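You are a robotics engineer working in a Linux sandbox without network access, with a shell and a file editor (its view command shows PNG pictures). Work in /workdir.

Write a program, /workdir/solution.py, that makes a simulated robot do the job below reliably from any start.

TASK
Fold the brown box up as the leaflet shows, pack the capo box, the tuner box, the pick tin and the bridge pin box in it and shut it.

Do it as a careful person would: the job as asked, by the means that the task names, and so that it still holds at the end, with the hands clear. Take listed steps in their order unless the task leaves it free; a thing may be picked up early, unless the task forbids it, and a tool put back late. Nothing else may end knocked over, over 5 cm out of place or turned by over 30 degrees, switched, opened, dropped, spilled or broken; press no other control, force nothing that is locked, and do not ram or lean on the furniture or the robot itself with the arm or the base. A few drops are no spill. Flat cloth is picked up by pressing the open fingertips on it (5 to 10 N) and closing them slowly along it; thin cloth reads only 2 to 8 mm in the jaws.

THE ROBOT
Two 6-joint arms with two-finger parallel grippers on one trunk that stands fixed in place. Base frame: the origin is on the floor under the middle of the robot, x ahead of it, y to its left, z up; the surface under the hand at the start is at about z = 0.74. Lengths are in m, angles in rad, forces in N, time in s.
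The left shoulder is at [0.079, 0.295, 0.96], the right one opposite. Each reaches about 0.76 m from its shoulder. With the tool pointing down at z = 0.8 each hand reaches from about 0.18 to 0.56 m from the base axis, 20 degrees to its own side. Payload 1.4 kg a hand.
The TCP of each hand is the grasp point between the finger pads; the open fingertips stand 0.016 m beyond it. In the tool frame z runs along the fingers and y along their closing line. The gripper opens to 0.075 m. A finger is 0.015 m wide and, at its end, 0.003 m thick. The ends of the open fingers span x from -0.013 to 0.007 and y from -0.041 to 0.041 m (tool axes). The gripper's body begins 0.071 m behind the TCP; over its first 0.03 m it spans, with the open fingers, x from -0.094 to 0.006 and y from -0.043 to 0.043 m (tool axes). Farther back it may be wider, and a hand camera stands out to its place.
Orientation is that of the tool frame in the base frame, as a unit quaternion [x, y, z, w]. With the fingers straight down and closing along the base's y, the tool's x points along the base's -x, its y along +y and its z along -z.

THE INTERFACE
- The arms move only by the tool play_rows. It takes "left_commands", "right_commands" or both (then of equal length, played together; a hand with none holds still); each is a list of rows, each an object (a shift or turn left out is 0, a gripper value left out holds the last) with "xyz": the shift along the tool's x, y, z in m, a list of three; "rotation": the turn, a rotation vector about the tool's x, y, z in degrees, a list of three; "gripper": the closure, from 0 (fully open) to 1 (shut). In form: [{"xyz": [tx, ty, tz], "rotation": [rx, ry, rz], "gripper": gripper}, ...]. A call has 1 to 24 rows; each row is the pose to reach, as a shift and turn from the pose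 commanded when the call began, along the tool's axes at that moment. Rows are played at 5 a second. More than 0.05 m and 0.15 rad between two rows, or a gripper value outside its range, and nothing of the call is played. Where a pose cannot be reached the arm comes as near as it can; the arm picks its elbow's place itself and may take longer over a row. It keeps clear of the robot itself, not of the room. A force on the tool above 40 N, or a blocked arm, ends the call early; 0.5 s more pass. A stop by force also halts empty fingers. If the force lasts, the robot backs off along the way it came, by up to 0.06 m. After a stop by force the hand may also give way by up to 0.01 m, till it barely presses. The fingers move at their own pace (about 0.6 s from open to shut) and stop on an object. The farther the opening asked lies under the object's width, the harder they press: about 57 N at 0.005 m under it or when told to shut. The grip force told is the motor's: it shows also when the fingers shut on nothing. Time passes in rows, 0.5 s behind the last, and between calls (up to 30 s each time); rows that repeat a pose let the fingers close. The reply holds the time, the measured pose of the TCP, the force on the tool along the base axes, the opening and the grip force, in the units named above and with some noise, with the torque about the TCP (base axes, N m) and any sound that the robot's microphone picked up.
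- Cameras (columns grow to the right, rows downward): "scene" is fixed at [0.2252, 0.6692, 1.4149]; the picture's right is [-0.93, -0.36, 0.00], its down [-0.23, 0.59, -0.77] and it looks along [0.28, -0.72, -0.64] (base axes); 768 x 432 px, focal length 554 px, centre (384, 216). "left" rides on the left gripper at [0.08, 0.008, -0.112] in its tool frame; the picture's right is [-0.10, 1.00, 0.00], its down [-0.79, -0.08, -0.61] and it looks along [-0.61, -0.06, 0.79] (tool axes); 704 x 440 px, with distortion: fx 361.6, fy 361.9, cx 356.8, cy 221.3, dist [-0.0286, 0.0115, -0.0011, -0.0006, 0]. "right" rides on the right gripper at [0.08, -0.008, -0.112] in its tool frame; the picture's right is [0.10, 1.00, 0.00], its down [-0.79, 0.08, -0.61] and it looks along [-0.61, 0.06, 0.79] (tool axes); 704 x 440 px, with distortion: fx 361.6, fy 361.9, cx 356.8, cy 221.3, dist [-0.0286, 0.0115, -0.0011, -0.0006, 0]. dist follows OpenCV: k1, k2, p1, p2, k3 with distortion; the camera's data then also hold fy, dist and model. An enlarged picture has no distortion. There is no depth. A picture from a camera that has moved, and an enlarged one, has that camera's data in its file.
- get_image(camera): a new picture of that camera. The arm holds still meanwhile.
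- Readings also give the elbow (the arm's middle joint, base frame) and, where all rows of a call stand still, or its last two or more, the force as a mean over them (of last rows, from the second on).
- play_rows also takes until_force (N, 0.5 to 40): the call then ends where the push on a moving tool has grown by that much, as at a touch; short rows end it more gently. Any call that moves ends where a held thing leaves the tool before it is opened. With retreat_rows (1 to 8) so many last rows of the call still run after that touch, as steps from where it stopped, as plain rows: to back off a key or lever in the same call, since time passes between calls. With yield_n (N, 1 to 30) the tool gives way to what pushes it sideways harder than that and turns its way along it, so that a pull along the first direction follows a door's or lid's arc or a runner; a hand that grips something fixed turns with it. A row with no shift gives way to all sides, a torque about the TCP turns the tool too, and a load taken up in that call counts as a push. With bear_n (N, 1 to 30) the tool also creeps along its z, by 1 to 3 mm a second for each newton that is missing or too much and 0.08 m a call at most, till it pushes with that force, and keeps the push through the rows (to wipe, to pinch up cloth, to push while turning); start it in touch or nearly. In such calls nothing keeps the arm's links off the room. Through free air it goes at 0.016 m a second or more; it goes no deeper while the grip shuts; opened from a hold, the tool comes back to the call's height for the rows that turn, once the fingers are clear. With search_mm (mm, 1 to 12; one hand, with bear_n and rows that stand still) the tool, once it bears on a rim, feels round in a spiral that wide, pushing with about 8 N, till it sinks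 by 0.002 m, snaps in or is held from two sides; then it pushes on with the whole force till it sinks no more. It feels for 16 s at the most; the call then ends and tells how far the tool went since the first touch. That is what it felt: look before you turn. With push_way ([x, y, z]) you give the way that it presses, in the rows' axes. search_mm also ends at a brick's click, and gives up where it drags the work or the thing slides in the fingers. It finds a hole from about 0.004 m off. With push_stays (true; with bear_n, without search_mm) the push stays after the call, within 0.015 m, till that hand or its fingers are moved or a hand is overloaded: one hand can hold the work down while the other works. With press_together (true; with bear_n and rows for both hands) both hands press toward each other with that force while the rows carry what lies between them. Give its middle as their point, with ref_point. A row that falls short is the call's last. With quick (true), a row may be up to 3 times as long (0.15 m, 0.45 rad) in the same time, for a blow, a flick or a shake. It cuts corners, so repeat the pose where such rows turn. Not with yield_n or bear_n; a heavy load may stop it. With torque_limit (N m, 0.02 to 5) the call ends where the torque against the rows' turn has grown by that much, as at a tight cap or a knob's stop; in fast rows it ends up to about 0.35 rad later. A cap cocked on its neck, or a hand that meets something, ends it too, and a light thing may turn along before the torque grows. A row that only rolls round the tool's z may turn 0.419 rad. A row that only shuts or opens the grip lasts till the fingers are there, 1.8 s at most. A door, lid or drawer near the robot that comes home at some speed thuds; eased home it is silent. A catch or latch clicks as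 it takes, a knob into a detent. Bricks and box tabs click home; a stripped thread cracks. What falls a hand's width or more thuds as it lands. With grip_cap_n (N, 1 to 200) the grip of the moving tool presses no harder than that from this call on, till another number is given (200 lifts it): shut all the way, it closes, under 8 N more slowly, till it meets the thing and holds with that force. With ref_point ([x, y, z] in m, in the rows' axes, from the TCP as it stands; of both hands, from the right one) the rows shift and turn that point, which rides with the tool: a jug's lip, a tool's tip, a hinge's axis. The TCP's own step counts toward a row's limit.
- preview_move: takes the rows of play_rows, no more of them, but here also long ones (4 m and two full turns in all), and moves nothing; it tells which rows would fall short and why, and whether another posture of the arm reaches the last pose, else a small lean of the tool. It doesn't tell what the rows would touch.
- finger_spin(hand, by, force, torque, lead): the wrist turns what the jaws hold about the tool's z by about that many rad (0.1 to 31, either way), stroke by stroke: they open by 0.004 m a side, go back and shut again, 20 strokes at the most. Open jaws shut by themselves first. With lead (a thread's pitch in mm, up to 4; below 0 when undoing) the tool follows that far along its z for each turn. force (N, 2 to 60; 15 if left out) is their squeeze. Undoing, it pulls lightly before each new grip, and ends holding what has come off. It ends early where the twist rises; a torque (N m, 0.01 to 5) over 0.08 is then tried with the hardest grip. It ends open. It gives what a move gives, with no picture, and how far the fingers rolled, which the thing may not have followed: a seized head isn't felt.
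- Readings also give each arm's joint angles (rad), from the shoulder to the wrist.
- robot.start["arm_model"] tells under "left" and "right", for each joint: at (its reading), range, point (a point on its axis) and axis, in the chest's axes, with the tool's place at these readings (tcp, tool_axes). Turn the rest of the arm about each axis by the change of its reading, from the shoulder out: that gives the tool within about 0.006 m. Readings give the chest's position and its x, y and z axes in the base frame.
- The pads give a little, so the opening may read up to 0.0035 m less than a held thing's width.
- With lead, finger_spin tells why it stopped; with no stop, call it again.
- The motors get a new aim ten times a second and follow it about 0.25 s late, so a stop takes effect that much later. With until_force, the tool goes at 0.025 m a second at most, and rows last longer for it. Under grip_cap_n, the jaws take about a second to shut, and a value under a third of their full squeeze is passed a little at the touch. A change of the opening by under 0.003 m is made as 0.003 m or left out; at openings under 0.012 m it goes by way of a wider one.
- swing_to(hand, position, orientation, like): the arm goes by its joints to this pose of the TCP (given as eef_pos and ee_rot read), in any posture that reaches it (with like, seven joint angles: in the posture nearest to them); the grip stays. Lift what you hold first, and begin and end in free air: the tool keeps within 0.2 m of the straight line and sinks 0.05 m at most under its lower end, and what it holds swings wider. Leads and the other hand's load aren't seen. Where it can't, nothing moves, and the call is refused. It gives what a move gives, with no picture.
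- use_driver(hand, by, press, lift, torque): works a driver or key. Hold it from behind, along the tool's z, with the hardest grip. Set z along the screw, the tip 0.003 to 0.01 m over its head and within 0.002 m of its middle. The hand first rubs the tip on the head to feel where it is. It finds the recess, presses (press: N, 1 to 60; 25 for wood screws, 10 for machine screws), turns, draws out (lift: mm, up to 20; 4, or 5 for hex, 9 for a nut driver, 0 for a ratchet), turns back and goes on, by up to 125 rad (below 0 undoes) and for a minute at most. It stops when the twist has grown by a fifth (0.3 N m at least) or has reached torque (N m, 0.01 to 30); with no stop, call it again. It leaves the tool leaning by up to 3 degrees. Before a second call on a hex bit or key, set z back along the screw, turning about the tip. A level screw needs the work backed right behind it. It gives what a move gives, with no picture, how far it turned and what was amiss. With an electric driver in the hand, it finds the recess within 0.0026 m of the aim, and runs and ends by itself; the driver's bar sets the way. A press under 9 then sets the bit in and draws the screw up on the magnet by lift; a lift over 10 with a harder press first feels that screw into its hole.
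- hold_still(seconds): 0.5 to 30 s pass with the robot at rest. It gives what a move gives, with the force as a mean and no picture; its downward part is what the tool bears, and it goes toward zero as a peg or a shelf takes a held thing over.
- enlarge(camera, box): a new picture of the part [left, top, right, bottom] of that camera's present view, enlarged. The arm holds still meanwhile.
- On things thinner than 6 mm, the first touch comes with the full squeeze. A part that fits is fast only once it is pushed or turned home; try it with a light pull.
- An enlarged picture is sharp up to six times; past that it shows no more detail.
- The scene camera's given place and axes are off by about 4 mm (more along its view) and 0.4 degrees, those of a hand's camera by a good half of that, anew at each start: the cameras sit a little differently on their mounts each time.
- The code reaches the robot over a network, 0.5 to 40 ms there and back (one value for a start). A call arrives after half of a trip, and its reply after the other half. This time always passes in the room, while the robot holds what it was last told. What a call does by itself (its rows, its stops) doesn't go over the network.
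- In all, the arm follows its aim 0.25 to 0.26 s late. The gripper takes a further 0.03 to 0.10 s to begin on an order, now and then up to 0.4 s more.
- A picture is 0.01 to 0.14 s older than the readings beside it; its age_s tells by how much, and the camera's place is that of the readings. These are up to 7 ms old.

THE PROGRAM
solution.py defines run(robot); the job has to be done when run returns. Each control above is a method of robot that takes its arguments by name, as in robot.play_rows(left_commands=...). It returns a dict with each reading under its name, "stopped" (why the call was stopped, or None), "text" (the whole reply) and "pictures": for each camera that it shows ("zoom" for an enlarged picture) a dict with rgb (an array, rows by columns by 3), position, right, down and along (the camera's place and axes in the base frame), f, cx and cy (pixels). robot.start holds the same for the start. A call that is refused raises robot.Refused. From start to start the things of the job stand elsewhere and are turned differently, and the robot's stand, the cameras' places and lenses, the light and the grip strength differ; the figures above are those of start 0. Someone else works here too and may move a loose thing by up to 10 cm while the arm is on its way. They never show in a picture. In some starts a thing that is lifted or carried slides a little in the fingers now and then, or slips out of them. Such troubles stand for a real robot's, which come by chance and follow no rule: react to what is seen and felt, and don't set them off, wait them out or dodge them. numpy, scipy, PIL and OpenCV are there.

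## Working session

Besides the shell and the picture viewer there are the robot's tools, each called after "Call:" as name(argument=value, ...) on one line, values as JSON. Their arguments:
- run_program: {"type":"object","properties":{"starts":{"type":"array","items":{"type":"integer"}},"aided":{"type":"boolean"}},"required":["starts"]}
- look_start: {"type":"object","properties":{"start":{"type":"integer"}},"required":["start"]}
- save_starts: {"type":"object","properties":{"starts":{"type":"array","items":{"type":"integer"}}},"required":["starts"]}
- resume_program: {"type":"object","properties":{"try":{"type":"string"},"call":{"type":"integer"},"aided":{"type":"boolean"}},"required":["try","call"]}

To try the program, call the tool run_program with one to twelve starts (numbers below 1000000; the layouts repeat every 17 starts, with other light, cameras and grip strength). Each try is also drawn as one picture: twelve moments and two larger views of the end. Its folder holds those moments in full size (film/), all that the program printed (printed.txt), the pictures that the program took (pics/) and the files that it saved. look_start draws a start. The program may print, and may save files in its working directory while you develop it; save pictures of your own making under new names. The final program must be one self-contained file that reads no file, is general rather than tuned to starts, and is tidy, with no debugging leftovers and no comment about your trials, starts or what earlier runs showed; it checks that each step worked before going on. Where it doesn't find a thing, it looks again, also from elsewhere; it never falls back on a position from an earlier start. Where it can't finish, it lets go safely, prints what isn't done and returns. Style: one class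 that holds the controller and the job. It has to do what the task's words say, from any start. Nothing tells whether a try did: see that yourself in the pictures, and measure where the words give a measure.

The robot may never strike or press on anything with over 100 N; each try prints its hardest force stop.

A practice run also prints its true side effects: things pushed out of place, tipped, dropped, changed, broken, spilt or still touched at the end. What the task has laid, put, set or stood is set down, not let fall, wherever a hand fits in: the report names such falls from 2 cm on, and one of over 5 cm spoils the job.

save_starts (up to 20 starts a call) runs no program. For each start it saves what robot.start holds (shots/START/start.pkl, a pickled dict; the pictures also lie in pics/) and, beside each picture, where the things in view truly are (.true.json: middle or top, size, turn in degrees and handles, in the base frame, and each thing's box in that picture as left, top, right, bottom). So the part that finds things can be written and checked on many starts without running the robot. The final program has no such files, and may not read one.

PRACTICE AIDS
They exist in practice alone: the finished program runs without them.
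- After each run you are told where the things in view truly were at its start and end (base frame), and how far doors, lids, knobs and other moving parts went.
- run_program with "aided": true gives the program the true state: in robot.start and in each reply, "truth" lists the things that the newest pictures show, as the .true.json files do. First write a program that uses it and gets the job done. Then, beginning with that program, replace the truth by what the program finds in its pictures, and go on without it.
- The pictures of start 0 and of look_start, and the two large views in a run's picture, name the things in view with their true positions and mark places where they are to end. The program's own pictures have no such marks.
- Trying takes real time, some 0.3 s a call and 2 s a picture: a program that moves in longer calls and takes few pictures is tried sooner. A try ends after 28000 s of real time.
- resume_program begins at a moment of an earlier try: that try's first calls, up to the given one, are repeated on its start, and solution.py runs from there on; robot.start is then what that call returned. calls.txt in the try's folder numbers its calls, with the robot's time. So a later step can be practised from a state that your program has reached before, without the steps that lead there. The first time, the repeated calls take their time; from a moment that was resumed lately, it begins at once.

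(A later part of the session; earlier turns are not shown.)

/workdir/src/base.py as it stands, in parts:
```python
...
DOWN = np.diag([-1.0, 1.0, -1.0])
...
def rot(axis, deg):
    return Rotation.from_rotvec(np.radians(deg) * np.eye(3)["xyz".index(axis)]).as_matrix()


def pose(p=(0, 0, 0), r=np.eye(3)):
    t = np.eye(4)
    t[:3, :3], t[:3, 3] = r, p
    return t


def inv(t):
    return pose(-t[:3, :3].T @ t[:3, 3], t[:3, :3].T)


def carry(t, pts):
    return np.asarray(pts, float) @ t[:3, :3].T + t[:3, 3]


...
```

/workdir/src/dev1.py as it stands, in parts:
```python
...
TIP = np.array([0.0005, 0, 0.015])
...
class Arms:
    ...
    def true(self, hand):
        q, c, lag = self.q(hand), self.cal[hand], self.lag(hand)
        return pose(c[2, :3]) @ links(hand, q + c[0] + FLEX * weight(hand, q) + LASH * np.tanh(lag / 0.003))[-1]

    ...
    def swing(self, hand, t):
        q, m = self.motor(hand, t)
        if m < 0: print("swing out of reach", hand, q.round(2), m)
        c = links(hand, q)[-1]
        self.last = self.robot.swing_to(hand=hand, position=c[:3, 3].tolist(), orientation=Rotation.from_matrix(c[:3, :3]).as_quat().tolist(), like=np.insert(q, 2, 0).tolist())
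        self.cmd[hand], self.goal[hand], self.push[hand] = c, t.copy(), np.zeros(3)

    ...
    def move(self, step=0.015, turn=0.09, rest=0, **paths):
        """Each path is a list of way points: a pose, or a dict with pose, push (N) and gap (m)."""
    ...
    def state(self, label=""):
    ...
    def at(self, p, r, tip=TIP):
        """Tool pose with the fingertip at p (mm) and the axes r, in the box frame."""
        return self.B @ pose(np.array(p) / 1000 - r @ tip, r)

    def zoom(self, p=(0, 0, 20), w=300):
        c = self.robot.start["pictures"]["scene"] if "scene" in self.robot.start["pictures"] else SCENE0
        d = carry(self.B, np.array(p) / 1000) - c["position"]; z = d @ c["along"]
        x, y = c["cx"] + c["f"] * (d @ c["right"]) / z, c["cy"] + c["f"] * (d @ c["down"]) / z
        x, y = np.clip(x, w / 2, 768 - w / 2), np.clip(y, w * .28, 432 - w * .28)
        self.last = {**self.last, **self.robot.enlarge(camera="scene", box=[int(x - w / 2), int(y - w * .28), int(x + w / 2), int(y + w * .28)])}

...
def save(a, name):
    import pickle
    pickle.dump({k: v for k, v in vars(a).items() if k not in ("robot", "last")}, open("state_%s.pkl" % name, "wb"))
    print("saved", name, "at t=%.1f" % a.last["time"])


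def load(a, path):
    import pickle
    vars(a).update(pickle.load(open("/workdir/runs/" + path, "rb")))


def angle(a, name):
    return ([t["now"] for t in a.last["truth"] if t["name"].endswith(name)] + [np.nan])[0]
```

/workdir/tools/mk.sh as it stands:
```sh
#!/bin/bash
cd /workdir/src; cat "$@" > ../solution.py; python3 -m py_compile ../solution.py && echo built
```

View /workdir/runs/014_start0/film.png

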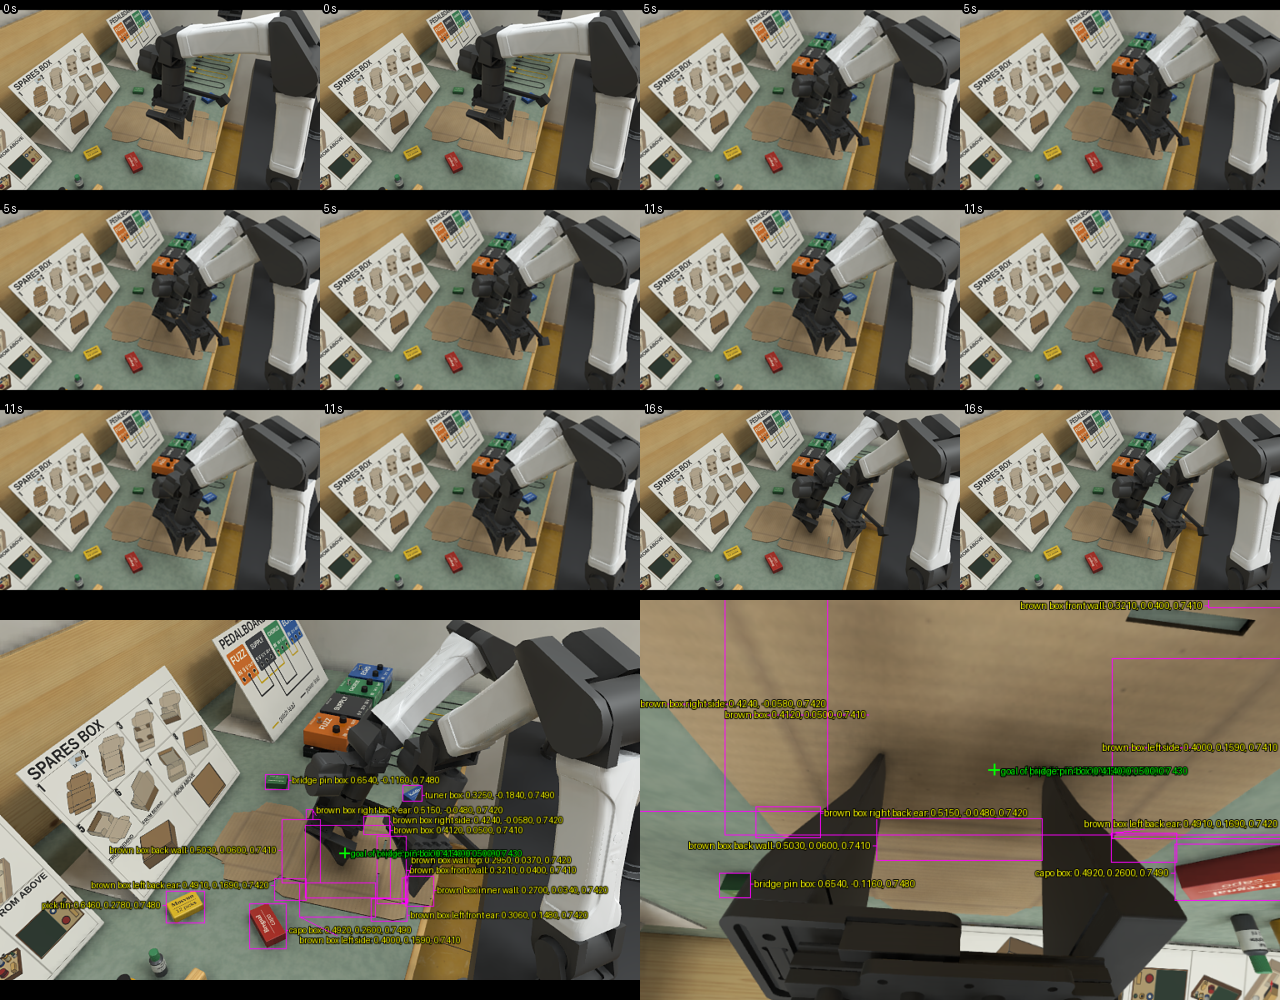

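View /workdir/tmp/leaf.png

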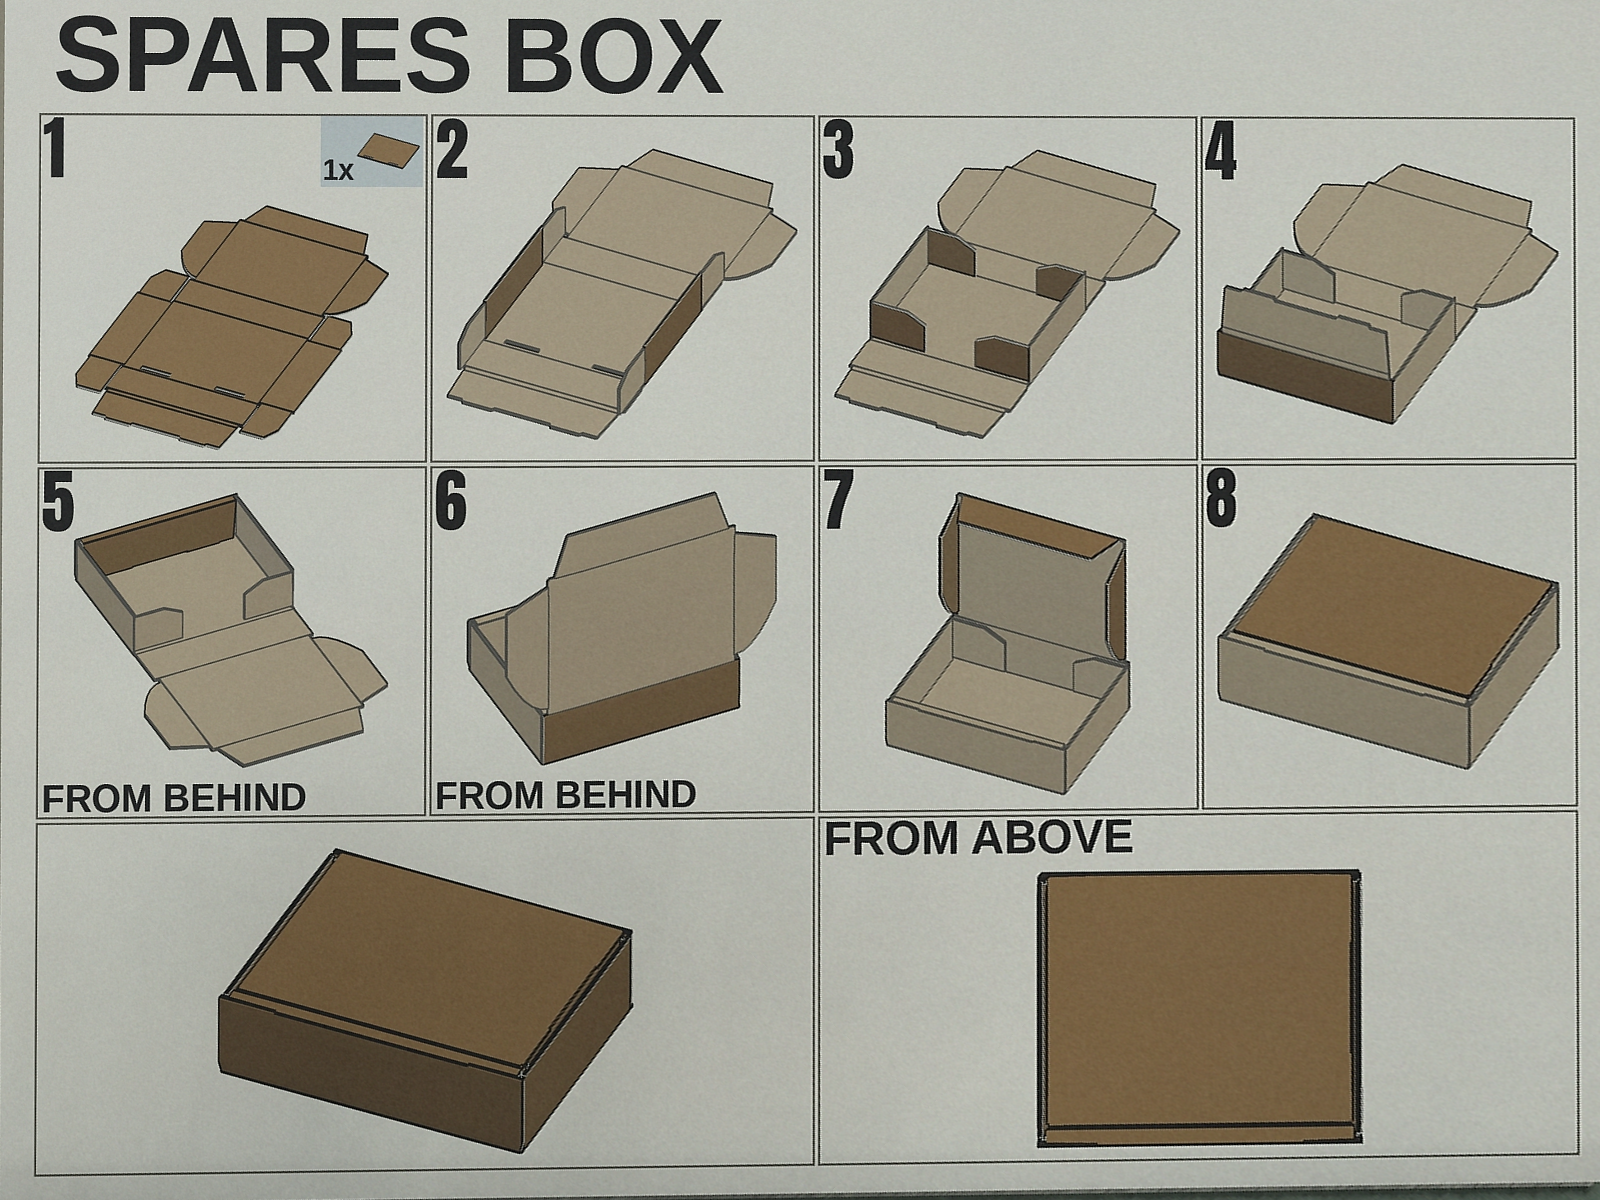

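```bash
cd /workdir; cat runs/014_start0/printed.txt; cat runs/014_start0/calls.txt | cut -c1-250; ls runs/014_start0 runs/014_start0/film; cat tools/flatfit.py; cat src/exp8.py
```

```text
press ear -0.0 side 0.0 [-77.3 156.4  72.4] slip 72.4 [-3.1  1.3  0.7]
5 ear -0.0 side 0.0 [-66.9 160.6  76.6] slip 76.6 [-1.7  1.1 -0.5]
eased ear -0.0 side 0.0 [-103.8  139.5   72.5] slip 72.5 [ 1.   0.4 -0.4]
off ear -0.0 side 0.1 [-115.5  133.   116.5] slip 116.5 [ 1.3  1.3 -1.8]
 t=16 box [0.412, 0.05, 0.741] -84.0 tilt 0 bw=0 rs=0 fw=0 lfe=0 ls=0 wt=0 rbe=0 rfe=0 lbe=0 iw=0
saved a at t=16.2
1 1.6 s swing_to
2 2.8 s swing_to
3 4.2 s play_rows
4 5.5 s play_rows
5 8.8 s play_rows
6 10.3 s play_rows
7 11.3 s play_rows
8 12.6 s play_rows
9 13.9 s play_rows
10 15.2 s play_rows
11 16.2 s play_rows
runs/014_start0:
calls.txt
film
film.png
pics
printed.txt
solution.py
state_a.pkl

runs/014_start0/film:
00_0s.png
01_0s.png
02_5s.png
03_5s.png
04_5s.png
05_5s.png
06_11s.png
07_11s.png
08_11s.png
09_11s.png
10_16s.png
11_16s.png
import sys; sys.path.insert(0,'/workdir/src'); sys.path.insert(0,'/workdir/tools')
from base import *
from top import proj
from scipy.optimize import least_squares
from scipy.ndimage import map_coordinates
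half=[(-162.3,0),(-162.3,29),(-165.2,31),(-165.2,63),(-162.3,64.5),(-162.3,79.7),(-121,82.6),None,(-123.3,88.7),(-123.3,118.2),(-103.5,128.1),(-65.7,128.1),(-65.7,130),(65.7,130),(65.7,128.1),(97.3,128.1),(117.1,118.2),(117.1,88.7),None,(119.7,81.8),(121.4,87.5),(126,94.1),(134.3,101.9),(145.7,109.7),(159.2,116.9),(219.2,116.9),(233,81.8),(240,81.8),(240,76.1),(276,63.8),(276,0)]
def samples():
    P=[];N=[]
    for s in (1,-1):
        segs=[(a,b) for a,b in zip(half[:-1],half[1:]) if a and b]
        segs+=[((-64.3,64.7),(-64.3,28.7)),((-59.8,28.7),(-59.8,64.7))]
        for a,b in segs:
            a=np.array(a,float);b=np.array(b,float);L=np.linalg.norm(b-a)
            if L<7: continue
            n=max(1,int(L/4)); d=(b-a)/L
            for k in range(n):
                p=a+d*(2+(L-4)*(k+.5)/n); P.append((p[0],s*p[1],2.8)); N.append((-d[1],s*d[0],0))
    return np.array(P)/1000,np.array(N)
P,N=samples()
def camT(c): 
    u,_,v=np.linalg.svd(np.column_stack([c['right'],c['down'],c['along']])); return pose(c['position'],u@v)
def pr(c,T,X):
    return proj(dict(c,position=T[:3,3],right=T[:3,0],down=T[:3,1],along=T[:3,2]),X)
def nudge(T,x): return T@pose(x[:3],Rotation.from_rotvec(x[3:6]).as_matrix())
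def fit(c,B,T=None,draw=None,P=P,N=N,ranges=[45,35,25,15,8,5,3,3]):
    im=c['rgb'].astype(np.float32); S=cv2.GaussianBlur(im[...,0]-im[...,2],(0,0),0.8); V=cv2.GaussianBlur(im.mean(2),(0,0),1)
    T=camT(c) if T is None else T
    X=carry(B,P); X2=carry(B,P+N*0.001)
    H,W=S.shape
    for it,rng in enumerate(ranges):
        q=pr(c,T,X); n=pr(c,T,X2)-q
        tt=pr(c,T,carry(B,P+np.cross(N,(0,0,1))*0.001))-q; tt/=np.linalg.norm(tt,axis=1)[:,None]
        nn=np.stack([-tt[:,1],tt[:,0]],1); nn*=np.sign((nn*n).sum(1))[:,None]
        ks=np.arange(-rng-1,rng+1.01,.5)
        g=q[:,None]+ks[None,:,None]*nn[:,None]
        pf=map_coordinates(S,[g[...,1],g[...,0]],order=1,mode='nearest')
        gr=pf[:,:-4]-pf[:,4:]
        ks2=ks[2:-2]
        j=np.argmax(gr*np.exp(-.5*(ks2/rng)**2),1); i=np.arange(len(j)); jj=np.clip(j,1,len(ks2)-2)
        a,b,cc=gr[i,jj-1],gr[i,jj],gr[i,jj+1]
        off=ks2[jj]+.5*np.clip(.5*(a-cc)/np.minimum(a-2*b+cc,-1e-6),-1,1)
        m=q+off[:,None]*nn
        o=m+nn*8
        ok=(b>12)&(m[:,0]>5)&(m[:,0]<W-5)&(m[:,1]>5)&(m[:,1]<H-5)&(map_coordinates(V,[o[:,1],o[:,0]],order=1,mode='nearest')>75)&(carry(inv(T),X)[:,2]>0.03)
        f=lambda x:np.r_[((pr(c,nudge(T,x),X[ok])-m[ok])*nn[ok]).sum(1),x[:3]*30*rng/5,x[3:]*5*rng/5]
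        r=least_squares(f,np.zeros(6),loss='cauchy',f_scale=max(.5,rng/6),x_scale=[.001]*3+[.003]*3)
        T=nudge(T,r.x)
    res=r.fun[:-6]
    if draw:
        d=c['rgb'][...,::-1].copy()
        for p in pr(c,T,X): cv2.circle(d,tuple(map(int,np.clip(np.round(p),-9,9999))),1,(0,0,255),-1)
        for p in pr(c,camT(c),X)[::2]: cv2.circle(d,tuple(map(int,np.clip(np.round(p),-9,9999))),1,(255,0,0),-1)
        cv2.imwrite(draw,d)
    return T,ok,res,m,nn
if __name__=='__main__':
    import pickle
    np.set_printoptions(precision=1,suppress=True,linewidth=170)
    f=sys.argv[1]
    D=pickle.load(open(f,'rb'))
    first={}
    for i,d in enumerate(D):
        T,ok,res,m,nn=fit(d['pic'],d['B']); x=inv(camT(d['pic']))@T
        first.setdefault(d['hand'],[]).append(np.r_[x[:3,3],rotvec(x[:3,:3])])
    for i,d in enumerate(D):
        c=d['pic']; T,ok,res,m,nn=fit(c,d['B'],T=nudge(camT(c),np.median(first[d['hand']],0)),draw='tmp/f%02d.png'%i,ranges=[20,15,8,5,3,3])
        T0=camT(c); true=T@inv(T0)@d['read']
        d.update(T=T,ok=ok,m=m,nn=nn,res=res)
        print(d['hand'],ok.sum(),'%.2f %.2f'%(np.median(abs(res)),(abs(res)<1).mean()),'tcp',(true[:3,3]-d['read'][:3,3])*1000,'rot tool',np.degrees(rotvec(d['read'][:3,:3].T@true[:3,:3])),'q',np.degrees(d['q']))
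    pickle.dump(D,open(f[:-4]+'2.pkl','wb'))

def run(robot):
    np.set_printoptions(suppress=True, linewidth=150)
    a = Arms(robot)
    load(a, "011_start0/state_a.pkl")
    ear = lambda: angle(a, "left front ear")
    side = lambda: angle(a, "left side")
    def tell(l, tip=TIP):
        p = carry(inv(a.B) @ a.true("left"), tip) * 1000
        print(l, "ear", ear(), "side", side(), p.round(1), a.B[:3, :3].T.dot(a.last["left_force"]).round(1))
    RL = rot("x", -40) @ DOWN
    tip = TIP + (0, 0.0375, 0)
    a.move(left=dict(pose=pose((0, 0, 0.03)) @ a.goal["left"], push=(0, 0, 0)), right=dict(push=(0, 0, -10)))
    a.move(left=a.at((-112, 140, 30), RL, tip), turn=0.14)
    a.move(left=a.at((-112, 140, 2), RL, tip), step=0.008)
    a.move(left=dict(push=(0, 0, -1.5)))
    tell("beside", tip)
    a.move(left=a.at((-112, 118, 2), RL, tip), step=0.004)
    tell("under", tip)
    for u in (-90, -70, -50, -20):
        a.move(left=dict(pose=a.at((u, 118, 3), RL, tip), push=(0, 0, 0)), step=0.006)
        tell("slide", tip)
    robot.get_image(camera="left")
    def on(ang, R, r=33, off=1.4, tip=TIP):
        c, s = np.cos(np.radians(ang)), np.sin(np.radians(ang))
        return a.at((0, 86.5 + r * c + off * s, 1.4 + r * s - off * c), R, tip)
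    for x in (15, 30, 45, 60, 75):
        a.move(left=on(x, RL, tip=tip), step=0.005); tell(x, tip)
    a.move(left=a.at((0, 140, 25), RL, tip)); tell("off", tip)
    a.move(left=[a.at((0, 140, 60), RL, tip)])
    RL = rot("x", -35) @ DOWN
    a.move(left=[dict(pose=a.at((0, 145, 60), RL), gap=0), a.at((0, 145, 20), RL)])
    for top in (90, 110, 130, 150, 170):
        a.move(left=[on(x, RL, off=3.5) for x in range(int(side()) // 10 * 10, top + 1, 10)], step=0.008, rest=1); tell("to %d" % top)
        a.move(left=[on(x, RL, off=3.5) for x in range(top - 20, top - 81, -20)], step=0.015); tell("   back")
        a.last = robot.hold_still(seconds=3); print("    later", side())
    a.last = robot.hold_still(seconds=15); print("    later", side())
    a.state()
    save(a, "b")
```

View /workdir/tmp/top.png

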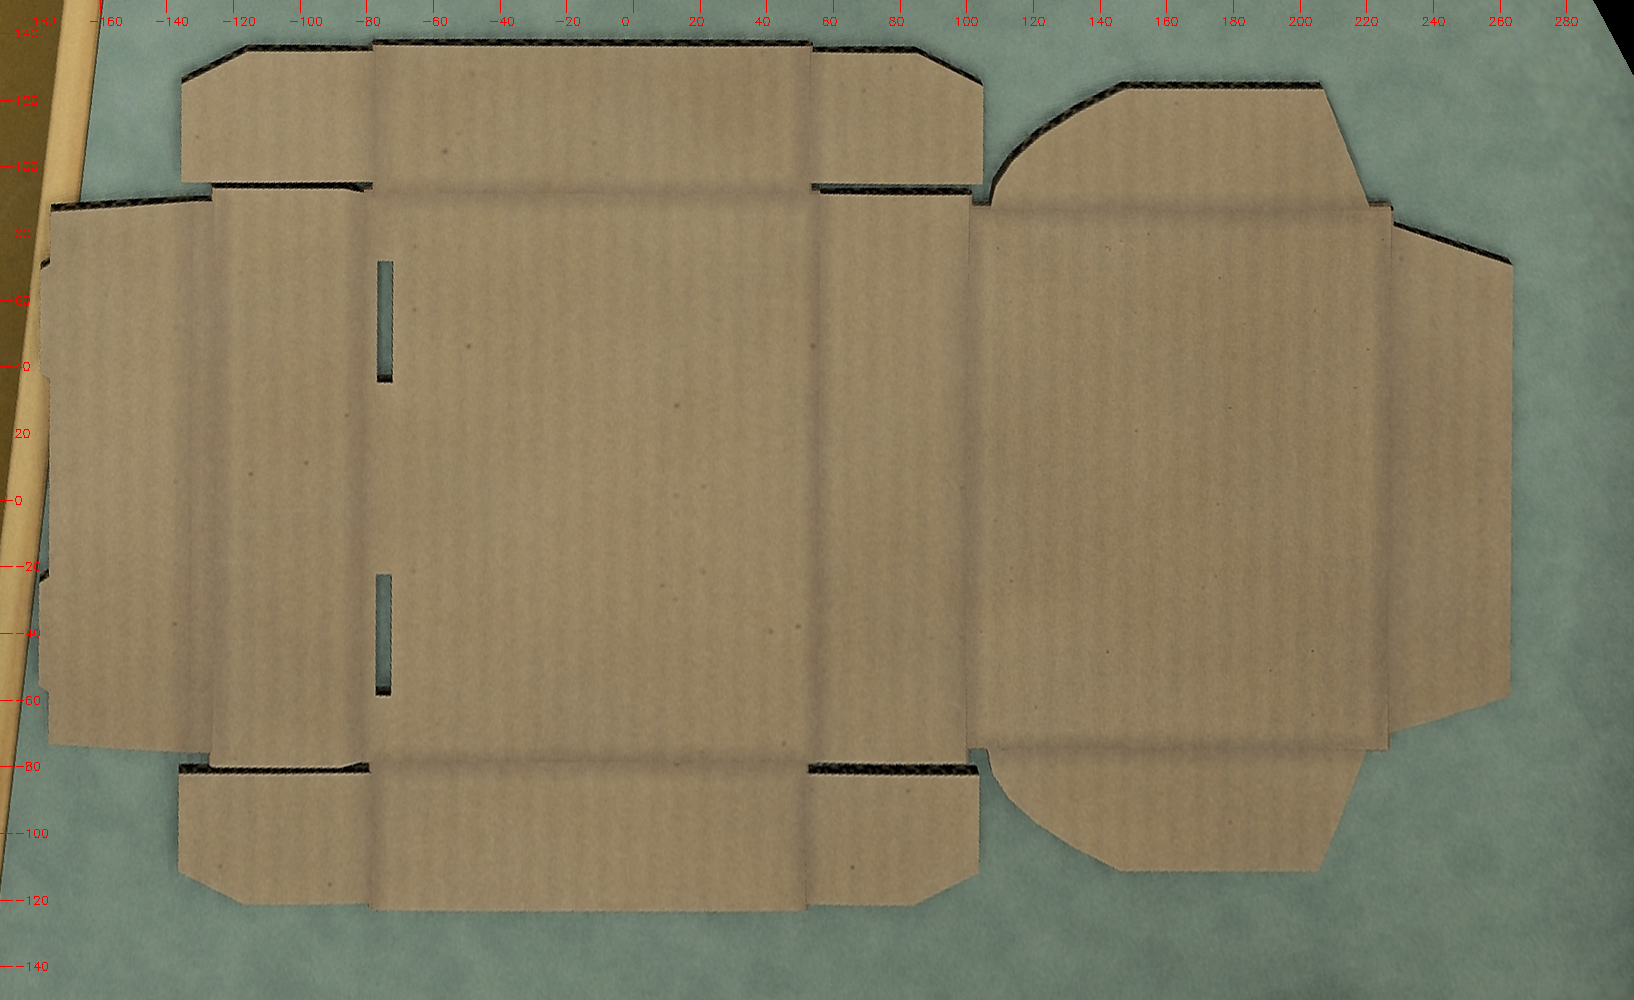

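```bash
cd /workdir; python3 - <<'E'
import json,glob,pickle,numpy as np
for s in range(17):
    T={}
    for f in glob.glob(f'shots/{s}/pics/*.true.json')+glob.glob(f'shots/{s}/*.true.json'):
        d=json.load(open(f))
        for t in (d if isinstance(d,list) else d.get('things',d)):
            T[t['name']]=t
    if s==0:
        for k,t in T.items():
            if not k.startswith('brown box '): print({a:b for a,b in t.items() if a not in('box',)})
    b=T['brown box']; print(s,b['centre'],round(b['yaw']+90,1),[ (k[:6],T[k]['centre'][:2]) for k in T if 'leaf' in k or 'table' in k or 'bench' in k or 'sheet' in k])
E
```

```text
{'name': 'brown box', 'centre': [0.412, 0.05, 0.741], 'size': [0.173, 0.138, 0.003], 'yaw': -84.0, 'tilt': 0, 'foot_top_z': [0.74, 0.743]}
{'name': 'capo box', 'centre': [0.492, 0.26, 0.749], 'size': [0.072, 0.036, 0.018], 'yaw': -39.0, 'tilt': 0, 'foot_top_z': [0.74, 0.758]}
{'name': 'tuner box', 'centre': [0.325, -0.184, 0.749], 'size': [0.062, 0.04, 0.018], 'yaw': -121.0, 'tilt': 0, 'foot_top_z': [0.74, 0.758]}
{'name': 'pick tin', 'centre': [0.646, 0.278, 0.748], 'size': [0.055, 0.04, 0.016], 'yaw': -124.0, 'tilt': 0, 'foot_top_z': [0.74, 0.756]}
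{'name': 'bridge pin box', 'centre': [0.654, -0.116, 0.748], 'size': [0.05, 0.036, 0.016], 'yaw': 15.0, 'tilt': 0, 'foot_top_z': [0.74, 0.756]}
{'name': 'patch lead', 'centre': [0.353, -0.4, 0.743], 'corners': [[0.283, -0.383, 0.742], [0.283, -0.417, 0.742], [0.439, -0.421, 0.747], [0.439, -0.379, 0.747]], 'top_z': 0.747}
{'name': 'power lead', 'centre': [0.353, -0.312, 0.743], 'corners': [[0.283, -0.295, 0.742], [0.283, -0.329, 0.742], [0.439, -0.333, 0.746], [0.439, -0.291, 0.746]], 'top_z': 0.746}
0 [0.412, 0.05, 0.741] 6.0 []
1 [0.463, 0.014, 0.741] -9.0 []
2 [0.346, 0.003, 0.741] 7.0 []
3 [0.424, 0.08, 0.741] 10.0 []
4 [0.331, 0.044, 0.741] -7.0 []
5 [0.425, 0.002, 0.741] 1.0 []
6 [0.39, -0.003, 0.741] -8.0 []
7 [0.432, 0.007, 0.741] 14.0 []
8 [0.301, 0.048, 0.741] -10.0 []
9 [0.429, -0.022, 0.741] 19.0 []
10 [0.343, -0.073, 0.741] 16.0 []
11 [0.366, -0.052, 0.741] 10.0 []
12 [0.356, -0.105, 0.741] -14.0 []
13 [0.42, -0.018, 0.741] -3.0 []
14 [0.381, -0.081, 0.741] -5.0 []
15 [0.355, -0.131, 0.741] 13.0 []
16 [0.365, -0.007, 0.741] -20.0 []
```

```bash
cd /workdir; ls shots/3 shots/3/pics; cat tools/mont.py tools/top.py; python3 tools/mont.py tmp/all.png 4 480 $(for i in 0 1 2 3 4 5 6 7 8 9 10 11 12 13 14 15 16; do ls shots/$i/pics/*scene.png; done)
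```

```text
shots/3:
pics
start.pkl

shots/3/pics:
000_left.json
000_left.png
000_left.true.json
000_right.json
000_right.png
000_right.true.json
000_scene.json
000_scene.png
000_scene.true.json
import cv2, sys, numpy as np
# mont.py out cols width files...
out, cols, w = sys.argv[1], int(sys.argv[2]), int(sys.argv[3])
ims=[]
for f in sys.argv[4:]:
    im=cv2.imread(f); im=cv2.resize(im,(w,int(w*im.shape[0]/im.shape[1])),interpolation=cv2.INTER_AREA)
    cv2.putText(im,f.split('/')[-1][:-4],(4,14),0,0.45,(0,0,255),1); ims.append(im)
h=max(i.shape[0] for i in ims)
ims=[np.pad(i,((0,h-i.shape[0]),(0,0),(0,0))) for i in ims]
while len(ims)%cols: ims.append(ims[0]*0)
cv2.imwrite(out,np.vstack([np.hstack(ims[k:k+cols]) for k in range(0,len(ims),cols)]))
import cv2, json, numpy as np, sys
def proj(c,P):
    d=P-np.array(c['position'])
    x=d@np.array(c['right']); y=d@np.array(c['down']); z=d@np.array(c['along'])
    x=x/z;y=y/z
    if c.get('dist') is not None:
        k1,k2,p1,p2,k3=c['dist']; r2=x*x+y*y; f=1+k1*r2+k2*r2*r2+k3*r2**3
        x,y=x*f+2*p1*x*y+p2*(r2+2*x*x), y*f+p1*(r2+2*y*y)+2*p2*x*y
    return np.stack([c['cx']+c['f']*x,c['cy']+c.get('fy',c['f'])*y],-1)
if __name__=='__main__':
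    d='runs/004_start0/pics/'
    s=0.0003
    us=np.arange(-0.19,0.30,s); vs=np.arange(0.15,-0.15,-s)
    U,V=np.meshgrid(us,vs)
    a=np.radians(6.3)
    P=np.stack([0.412+U*np.cos(a)-V*np.sin(a),0.05+U*np.sin(a)+V*np.cos(a),np.full_like(U,0.743)],-1)
    out=np.zeros(U.shape+(3,),np.uint8)
    for n in ['018','019','020','021','022']:
        c=json.load(open(d+n+'_zoom.json')); im=cv2.imread(d+n+'_zoom.png')
        q=proj(c,P).astype(np.float32)
        w=cv2.remap(im,q[...,0]-.5,q[...,1]-.5,cv2.INTER_CUBIC)
        m=(q[...,0]>3)&(q[...,0]<im.shape[1]-3)&(q[...,1]>3)&(q[...,1]<im.shape[0]-3)
        out[m]=w[m]
    for u in range(-180,300,20):
        x=int((u/1000-us[0])/s); cv2.line(out,(x,0),(x,12),(0,0,255),1); cv2.putText(out,str(u),(x-12,25),0,0.4,(0,0,255))
    for v in range(-140,150,20):
        y=int((vs[0]-v/1000)/s); cv2.line(out,(0,y),(12,y),(0,0,255),1); cv2.putText(out,str(v),(14,y+4),0,0.4,(0,0,255))
    cv2.imwrite('tmp/top.png',out)
```

View /workdir/tmp/all.png

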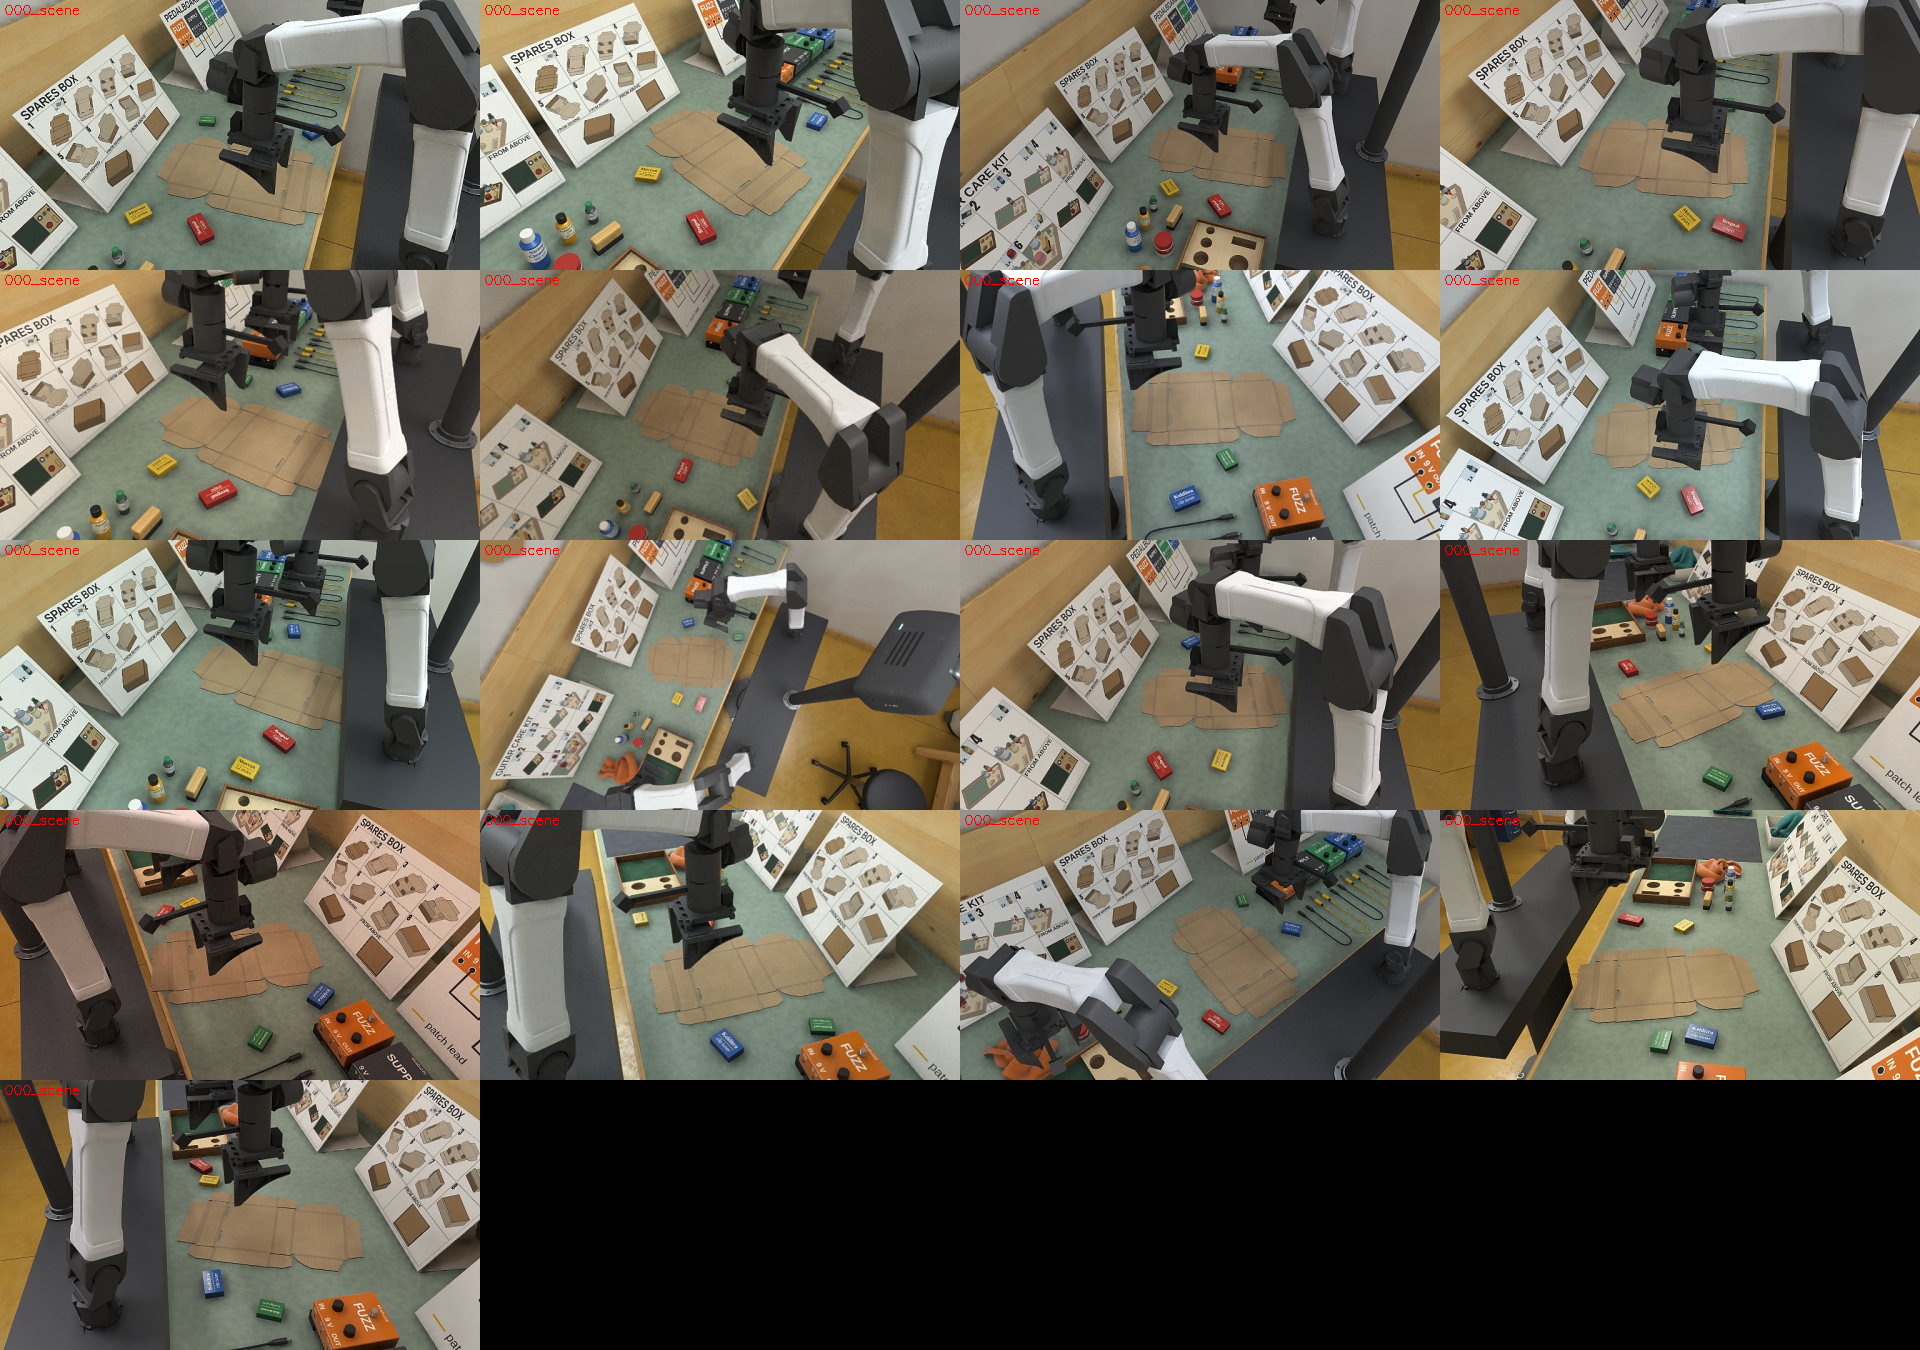

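```bash
cd /workdir; cat > src/exp10.py <<'E'

def run(robot):
    np.set_printoptions(suppress=True, linewidth=150)
    a = Arms(robot)
    a.B = pose((0.412, 0.05, 0.74), rot("z", 6.2))
    RR = rot("x", 20) @ rot("z", 90) @ DOWN
    print(RR.round(2))
    hold = TIP + (0.005, 0, 0)
    a.swing("right", a.at((0, -112, 60), RR, hold))
    tip = TIP + (0, 0.02, 0)
    RL = rot("x", -6) @ DOWN
    a.swing("left", a.at((0, 138, 50), RL, tip))
    a.move(right=dict(pose=a.at((0, -112, 15), RR, hold)), left=dict(pose=a.at((0, 137, 15), RL, tip), gap=0.04), rest=1)
    a.move(right=a.at((0, -112, 3), RR, hold), left=a.at((0, 135, 1), RL, tip), step=0.005, rest=1)
    a.move(right=dict(push=(0, 0, -20)), left=dict(push=(0, 0, -2)), rest=1)
    def tell(l, tip=TIP):
        p = carry(inv(a.B) @ a.true("left"), tip) * 1000
        print(l, "right side", angle(a, "right side"), "left side", angle(a, "left side"), p.round(1), "ang %.1f" % np.degrees(np.arctan2(p[2], p[1] + 86.5)), a.B[:3, :3].T.dot(a.last["left_force"]).round(1))
        a.state("   ")
    N = 7
    a.move(left=dict(pose=a.at((0, 130, 0), RL, tip), push=a.B[:3, :3] @ (0, -N, -2)), step=0.002, rest=1)
    tell("press", tip); a.tell("right")
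    def arc(ang, N):
        c, s = np.cos(np.radians(ang)), np.sin(np.radians(ang))
        T = min(ang / 20, 1) * 1.5
        return dict(pose=a.at((0, -86.5 + 216.5 * c, 216.5 * s), rot("x", ang - 6) @ DOWN, tip), push=a.B[:3, :3] @ (0, -N * c - T * s, -N * s + T * c))
    a.move(left=[arc(x, N) for x in (1, 3, 6, 10, 15)])
    tell(15, tip)
    a.move(left=[arc(x, N) for x in (20, 25, 30, 35)])
    tell(35, tip)
    a.zoom()
    a.move(left=[arc(x, N) for x in (30, 25, 20)])
    tell(20, tip)
    a.move(left=dict(push=(0, 0, 0)))
    a.move(left=a.at((0, 145, 80), RL, tip), rest=1)
    tell("off", tip)
    a.last = robot.hold_still(seconds=5); tell("later", tip)
    save(a, "a")
    r = robot.preview_move(left_commands=[{"xyz": [0, -0.01 * k, 0]} for k in range(1, 25)])
    print({k: v for k, v in r.items() if k not in ("truth", "pictures")})
E
tools/mk.sh base.py dev1.py exp10.py
```

```text
built
```

Call:
run_program(starts=[0], aided=true)

```text
start 0: the program ran to its end; ended at 23 s after 14 calls; force stops 0; side effects: spares box right side is still touched; picture: runs/015_start0/film.png
truly, at the start (base frame, m): brown box middle [0.412, 0.05, 0.741], turned -84.0 degrees; capo box middle [0.492, 0.26, 0.749], turned -39.0 degrees; brown box inside top [0.414, 0.05, 0.743], turned -84.0 degrees; tuner box middle [0.325, -0.184, 0.749], turned -121.0 degrees; pick tin middle [0.646, 0.278, 0.748], turned -124.0 degrees; bridge pin box middle [0.654, -0.116, 0.748], turned 15.0 degrees; brown box left front ear middle [0.306, 0.148, 0.741], turned to -0.0 degrees (shut 90.0, open 0.0); brown box left side middle [0.4, 0.159, 0.741], turned to 0.0 degrees (shut 90.0, open 0.0); brown box left back ear middle [0.491, 0.169, 0.741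], turned to 0.0 degrees (shut 90.0, open 0.0); brown box front wall middle [0.321, 0.04, 0.741], turned to -0.0 degrees (shut 90.0, open 0.0); patch lead middle [0.353, -0.4, 0.743]; power lead middle [0.353, -0.488, 0.743]; brown box wall top middle [0.295, 0.037, 0.741], turned to -0.0 degrees (shut 90.0, open 0.0); brown box inner wall middle [0.27, 0.034, 0.741], turned to 0.0 degrees (shut 90.0, open 0.0); power lead middle [0.353, -0.312, 0.743]; brown box back wall middle [0.503, 0.06, 0.741], turned to -0.0 degrees (shut 90.0, open 0.0)
truly, at the end (base frame, m): brown box middle [0.412, 0.05, 0.742], turned -84.0 degrees; capo box middle [0.492, 0.26, 0.749], turned -39.0 degrees; brown box inside top [0.414, 0.05, 0.743], turned -84.0 degrees; tuner box middle [0.325, -0.184, 0.749], turned -121.0 degrees; pick tin middle [0.646, 0.278, 0.748], turned -124.0 degrees; bridge pin box middle [0.654, -0.116, 0.748], turned 15.0 degrees; brown box right side middle [0.424, -0.058, 0.741], turned to -0.1 degrees (shut 90.0, open 0.0); brown box right front ear middle [0.331, -0.069, 0.742], turned to 0.2 degrees (shut 90.0, open 0.0); brown box right back ear middle [0.515, -0.048, 0.742], turned to 0.2 degrees (shut 90.0, open 0.0); brown box left side middle [0.4, 0.159, 0.742], turned to -0.0 degrees (shut 90.0, open 0.0); brown box left back ear middle [0.491, 0.169, 0.742], turned to 0.0 degrees (shut 90.0, open 0.0); brown box left front ear middle [0.306, 0.148, 0.742], turned to 0.0 degrees (shut 90.0, open 0.0); brown box front wall middle [0.321, 0.04, 0.742], turned to 0.0 degrees (shut 90.0, open 0.0); brown box back wall middle [0.503, 0.06, 0.742], turned to 0.0 degrees (shut 90.0, open 0.0); brown box wall top middle [0.295, 0.037, 0.742], turned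 to -0.0 degrees (shut 90.0, open 0.0); brown box inner wall middle [0.27, 0.034, 0.742], turned to -0.0 degrees (shut 90.0, open 0.0)
truly, parts that move: brown box left front ear turns from 90 (shut) to 0 (open) degrees: -0 at the start, -0 to -0 on the way, 0 at the end; brown box left side turns from 90 (shut) to 0 (open) degrees: 0 at the start, 0 to 0 on the way, -0 at the end; brown box left back ear turns from 90 (shut) to 0 (open) degrees: 0 at the start, 0 to 0 on the way, 0 at the end; brown box front wall turns from 90 (shut) to 0 (open) degrees: -0 at the start, -0 to -0 on the way, 0 at the end; brown box wall top turns from 90 (shut) to 0 (open) degrees: -0 at the start, -0 to -0 on the way, -0 at the end; brown box inner wall turns from 90 (shut) to 0 (open) degrees: 0 at the start, 0 to 0 on the way, -0 at the end; brown box back wall turns from 90 (shut) to 0 (open) degrees: -0 at the start, -0 to -0 on the way, 0 at the end; brown box right side turns from 90 (shut) to 0 (open) degrees: 0 at the start, -0.1 to 0 on the way, -0.1 at the end
[[-0.   -1.    0.  ]
 [-0.94  0.    0.34]
 [-0.34  0.   -0.94]]
press right side -0.1 left side -0.0 [ 3.9 97.1  3.1] ang 1.0 [-2.9  1.2  1.2]
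    t=9 box [0.412, 0.05, 0.741] -84.0 tilt 0 rs=0 ls=0 lbe=0 rfe=0 rbe=0 lfe=0 bw=0 fw=0 wt=0 iw=0
 r tip [  -3.4 -108.5    1.7] err [-3.4 -1.2 -3. ] lag [-0.2  5.5  3.   2.1  2.3 -0.2] F [1.4, 0.0, 19.6]
15 right side -0.1 left side -0.0 [10.8 78.2 53.7] ang 18.1 [-3.8  2.8  0.9]
    t=11 box [0.412, 0.05, 0.741] -84.0 tilt 0 rs=0 ls=0 rfe=0 rbe=0 lbe=0 bw=0 lfe=0 fw=0 wt=0 iw=0
  !! out of reach left -0.054
35 right side -0.1 left side -0.0 [  8.4  45.6 103.3] ang 38.0 [-4.4  4.1  0.1]
    t=13 box [0.412, 0.05, 0.741] -84.0 tilt 0 rs=0 rfe=0 rbe=0 bw=0 ls=0 fw=0 wt=0 lbe=0 lfe=0 iw=0
20 right side -0.1 left side -0.0 [ 4.3 76.7 66.6] ang 22.2 [ 4.1 -3.3  0.2]
    t=15 box [0.412, 0.05, 0.741] -84.0 tilt 0 rs=0 rfe=0 rbe=0 ls=0 lbe=0 bw=0 fw=0 lfe=0 wt=0 iw=0
off right side -0.1 left side -0.0 [ -1.6 147.8  77.6] ang 18.3 [ 3.2 -1.1  0.3]
    t=18 box [0.412, 0.05, 0.742] -84.0 tilt 0 rs=0 rfe=0 rbe=0 ls=0 lbe=0 lfe=0 fw=0 bw=0 wt=0 iw=0
later right side -0.1 left side -0.0 [ -1.5 146.2  78.1] ang 18.6 [ 2.6 -2.2 -0.1]
    t=23 box [0.412, 0.05, 0.742] -84.0 tilt 0 rs=0 rfe=0 rbe=0 ls=0 lbe=0 lfe=0 fw=0 bw=0 wt=0 iw=0
saved a at t=23.2
{'stopped': None, 'text': 'left hand would fall short: row 19, 20, 21, 22, 23, 24 (row 19: the arm would meet the other arm; short by 0.008 m and 0.0 rad; no clear posture reaches the last pose from here)', 'left hand would fall short': 'row 19, 20, 21, 22, 23, 24 (row 19: the arm would meet the other arm; short by 0.008 m and 0.0 rad; no clear posture reaches the last pose from here)'}
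```

```bash
cd /workdir; cat runs/011_start0/printed.txt; sed -n '/^def run/,$p' runs/011_start0/solution.py | head -40
```

```text
[0.99026807 0.         0.1391731 ]
touch ear 0.0 side 0.0 [-128.3  105.1    0.2] slip 0.2 [-4.8  1.   4. ]
press ear 0.0 side 0.0 [-122.5  104.7    0.5] slip 0.5 [-5.3  1.2  1.3]
0 ear -0.0 side 0.0 [-122.6  104.9    0.3] slip 0.3 [-3.8  0.6 -0.2]
4 ear 1.2 side 0.0 [-123.   104.5    1.9] slip 0.7 [-2.9  1.5 -2.5]
8 ear 4.5 side 0.0 [-122.5  103.8    5.4] slip 0.9 [-4.4  0.7 -2. ]
12 ear 9.4 side 0.0 [-121.9  105.1   10.4] slip 1.0 [-4.2  0.9 -2. ]
16 ear 13.0 side 0.1 [-121.7  104.3   13.8] slip 0.8 [-3.7  1.3 -1. ]
20 ear 17.9 side 0.1 [-120.   105.1   18.6] slip 0.9 [-4.7  0.7 -2.3]
24 ear 21.9 side 0.2 [-118.6  104.5   22.6] slip 1.1 [-3.7  0.6 -1.8]
28 ear 25.2 side 0.3 [-117.3  104.7   25.9] slip 1.3 [-4.2  0.3 -0.7]
32 ear 6.4 side 0.1 [-100.9   93.9   32.9] slip 26.5 [-0.1 -0.5 -1. ]
 t=18 box [0.412, 0.05, 0.741] -84.0 tilt 0 lfe=6 ls=0 fw=0 rs=0 bw=0 wt=0 rfe=0 iw=0 rbe=0 lbe=0
saved a at t=18.3
def run(robot):
    np.set_printoptions(suppress=True, linewidth=150)
    a = Arms(robot)
    a.B = pose((0.412, 0.05, 0.74), rot("z", 6.2))
    ear = lambda: angle(a, "left front ear")
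    RR = rot("x", 25) @ rot("y", -15) @ DOWN
    a.swing("right", a.at((0, -10, 60), RR))
    RL = rot("y", -8) @ rot("z", -90) @ DOWN
    tip = TIP + (0, -0.0375 * np.sign((RL @ (0, 1, 0))[0]), 0)
    print(RL @ (0, 1, 0))
    a.swing("left", a.at((-131, 104, 50), RL, tip))
    a.move(right=dict(pose=a.at((0, -10, 15), RR), gap=0), left=a.at((-131, 104, 15), RL, tip), rest=1)
    a.move(right=a.at((0, -10, 3), RR), left=a.at((-131, 104, 1), RL, tip), step=0.005, rest=1)
    a.move(right=dict(push=(0, 0, -18)), left=dict(push=(0, 0, -3)), rest=1)
    def tell(l, tip=TIP):
        p = carry(inv(a.B) @ a.true("left"), tip) * 1000
        print(l, "ear", ear(), "side", angle(a, "left side"), p.round(1), "slip %.1f" % (p[2] - 57.6 * np.sin(np.radians(ear()))), a.B[:3, :3].T.dot(a.last["left_force"]).round(1))
        return p
    N = 5
    a.move(left=dict(pose=a.at((-123.3, 104, 0), RL, tip), push=a.B[:3, :3] @ (3, 0, -3)), step=0.002)
    tell("touch", tip)
    a.move(left=dict(push=a.B[:3, :3] @ (N, 0, -3)), rest=1)
    tell("press", tip)
    for z in range(0, 70, 4):
        th = np.radians(ear())
        a.move(left=dict(pose=a.at((-65.7 - 57.6 * np.cos(th), 104, z), RL, tip), push=a.B[:3, :3] @ (N * np.cos(th), 0, -N * np.sin(th) * 0.7)), step=0.003)
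        p = tell(z, tip)
        if p[2] - 57.6 * np.sin(np.radians(ear())) > 6 or ear() > 40: break
    a.state()
    save(a, "a")
    robot.get_image(camera="left")
```

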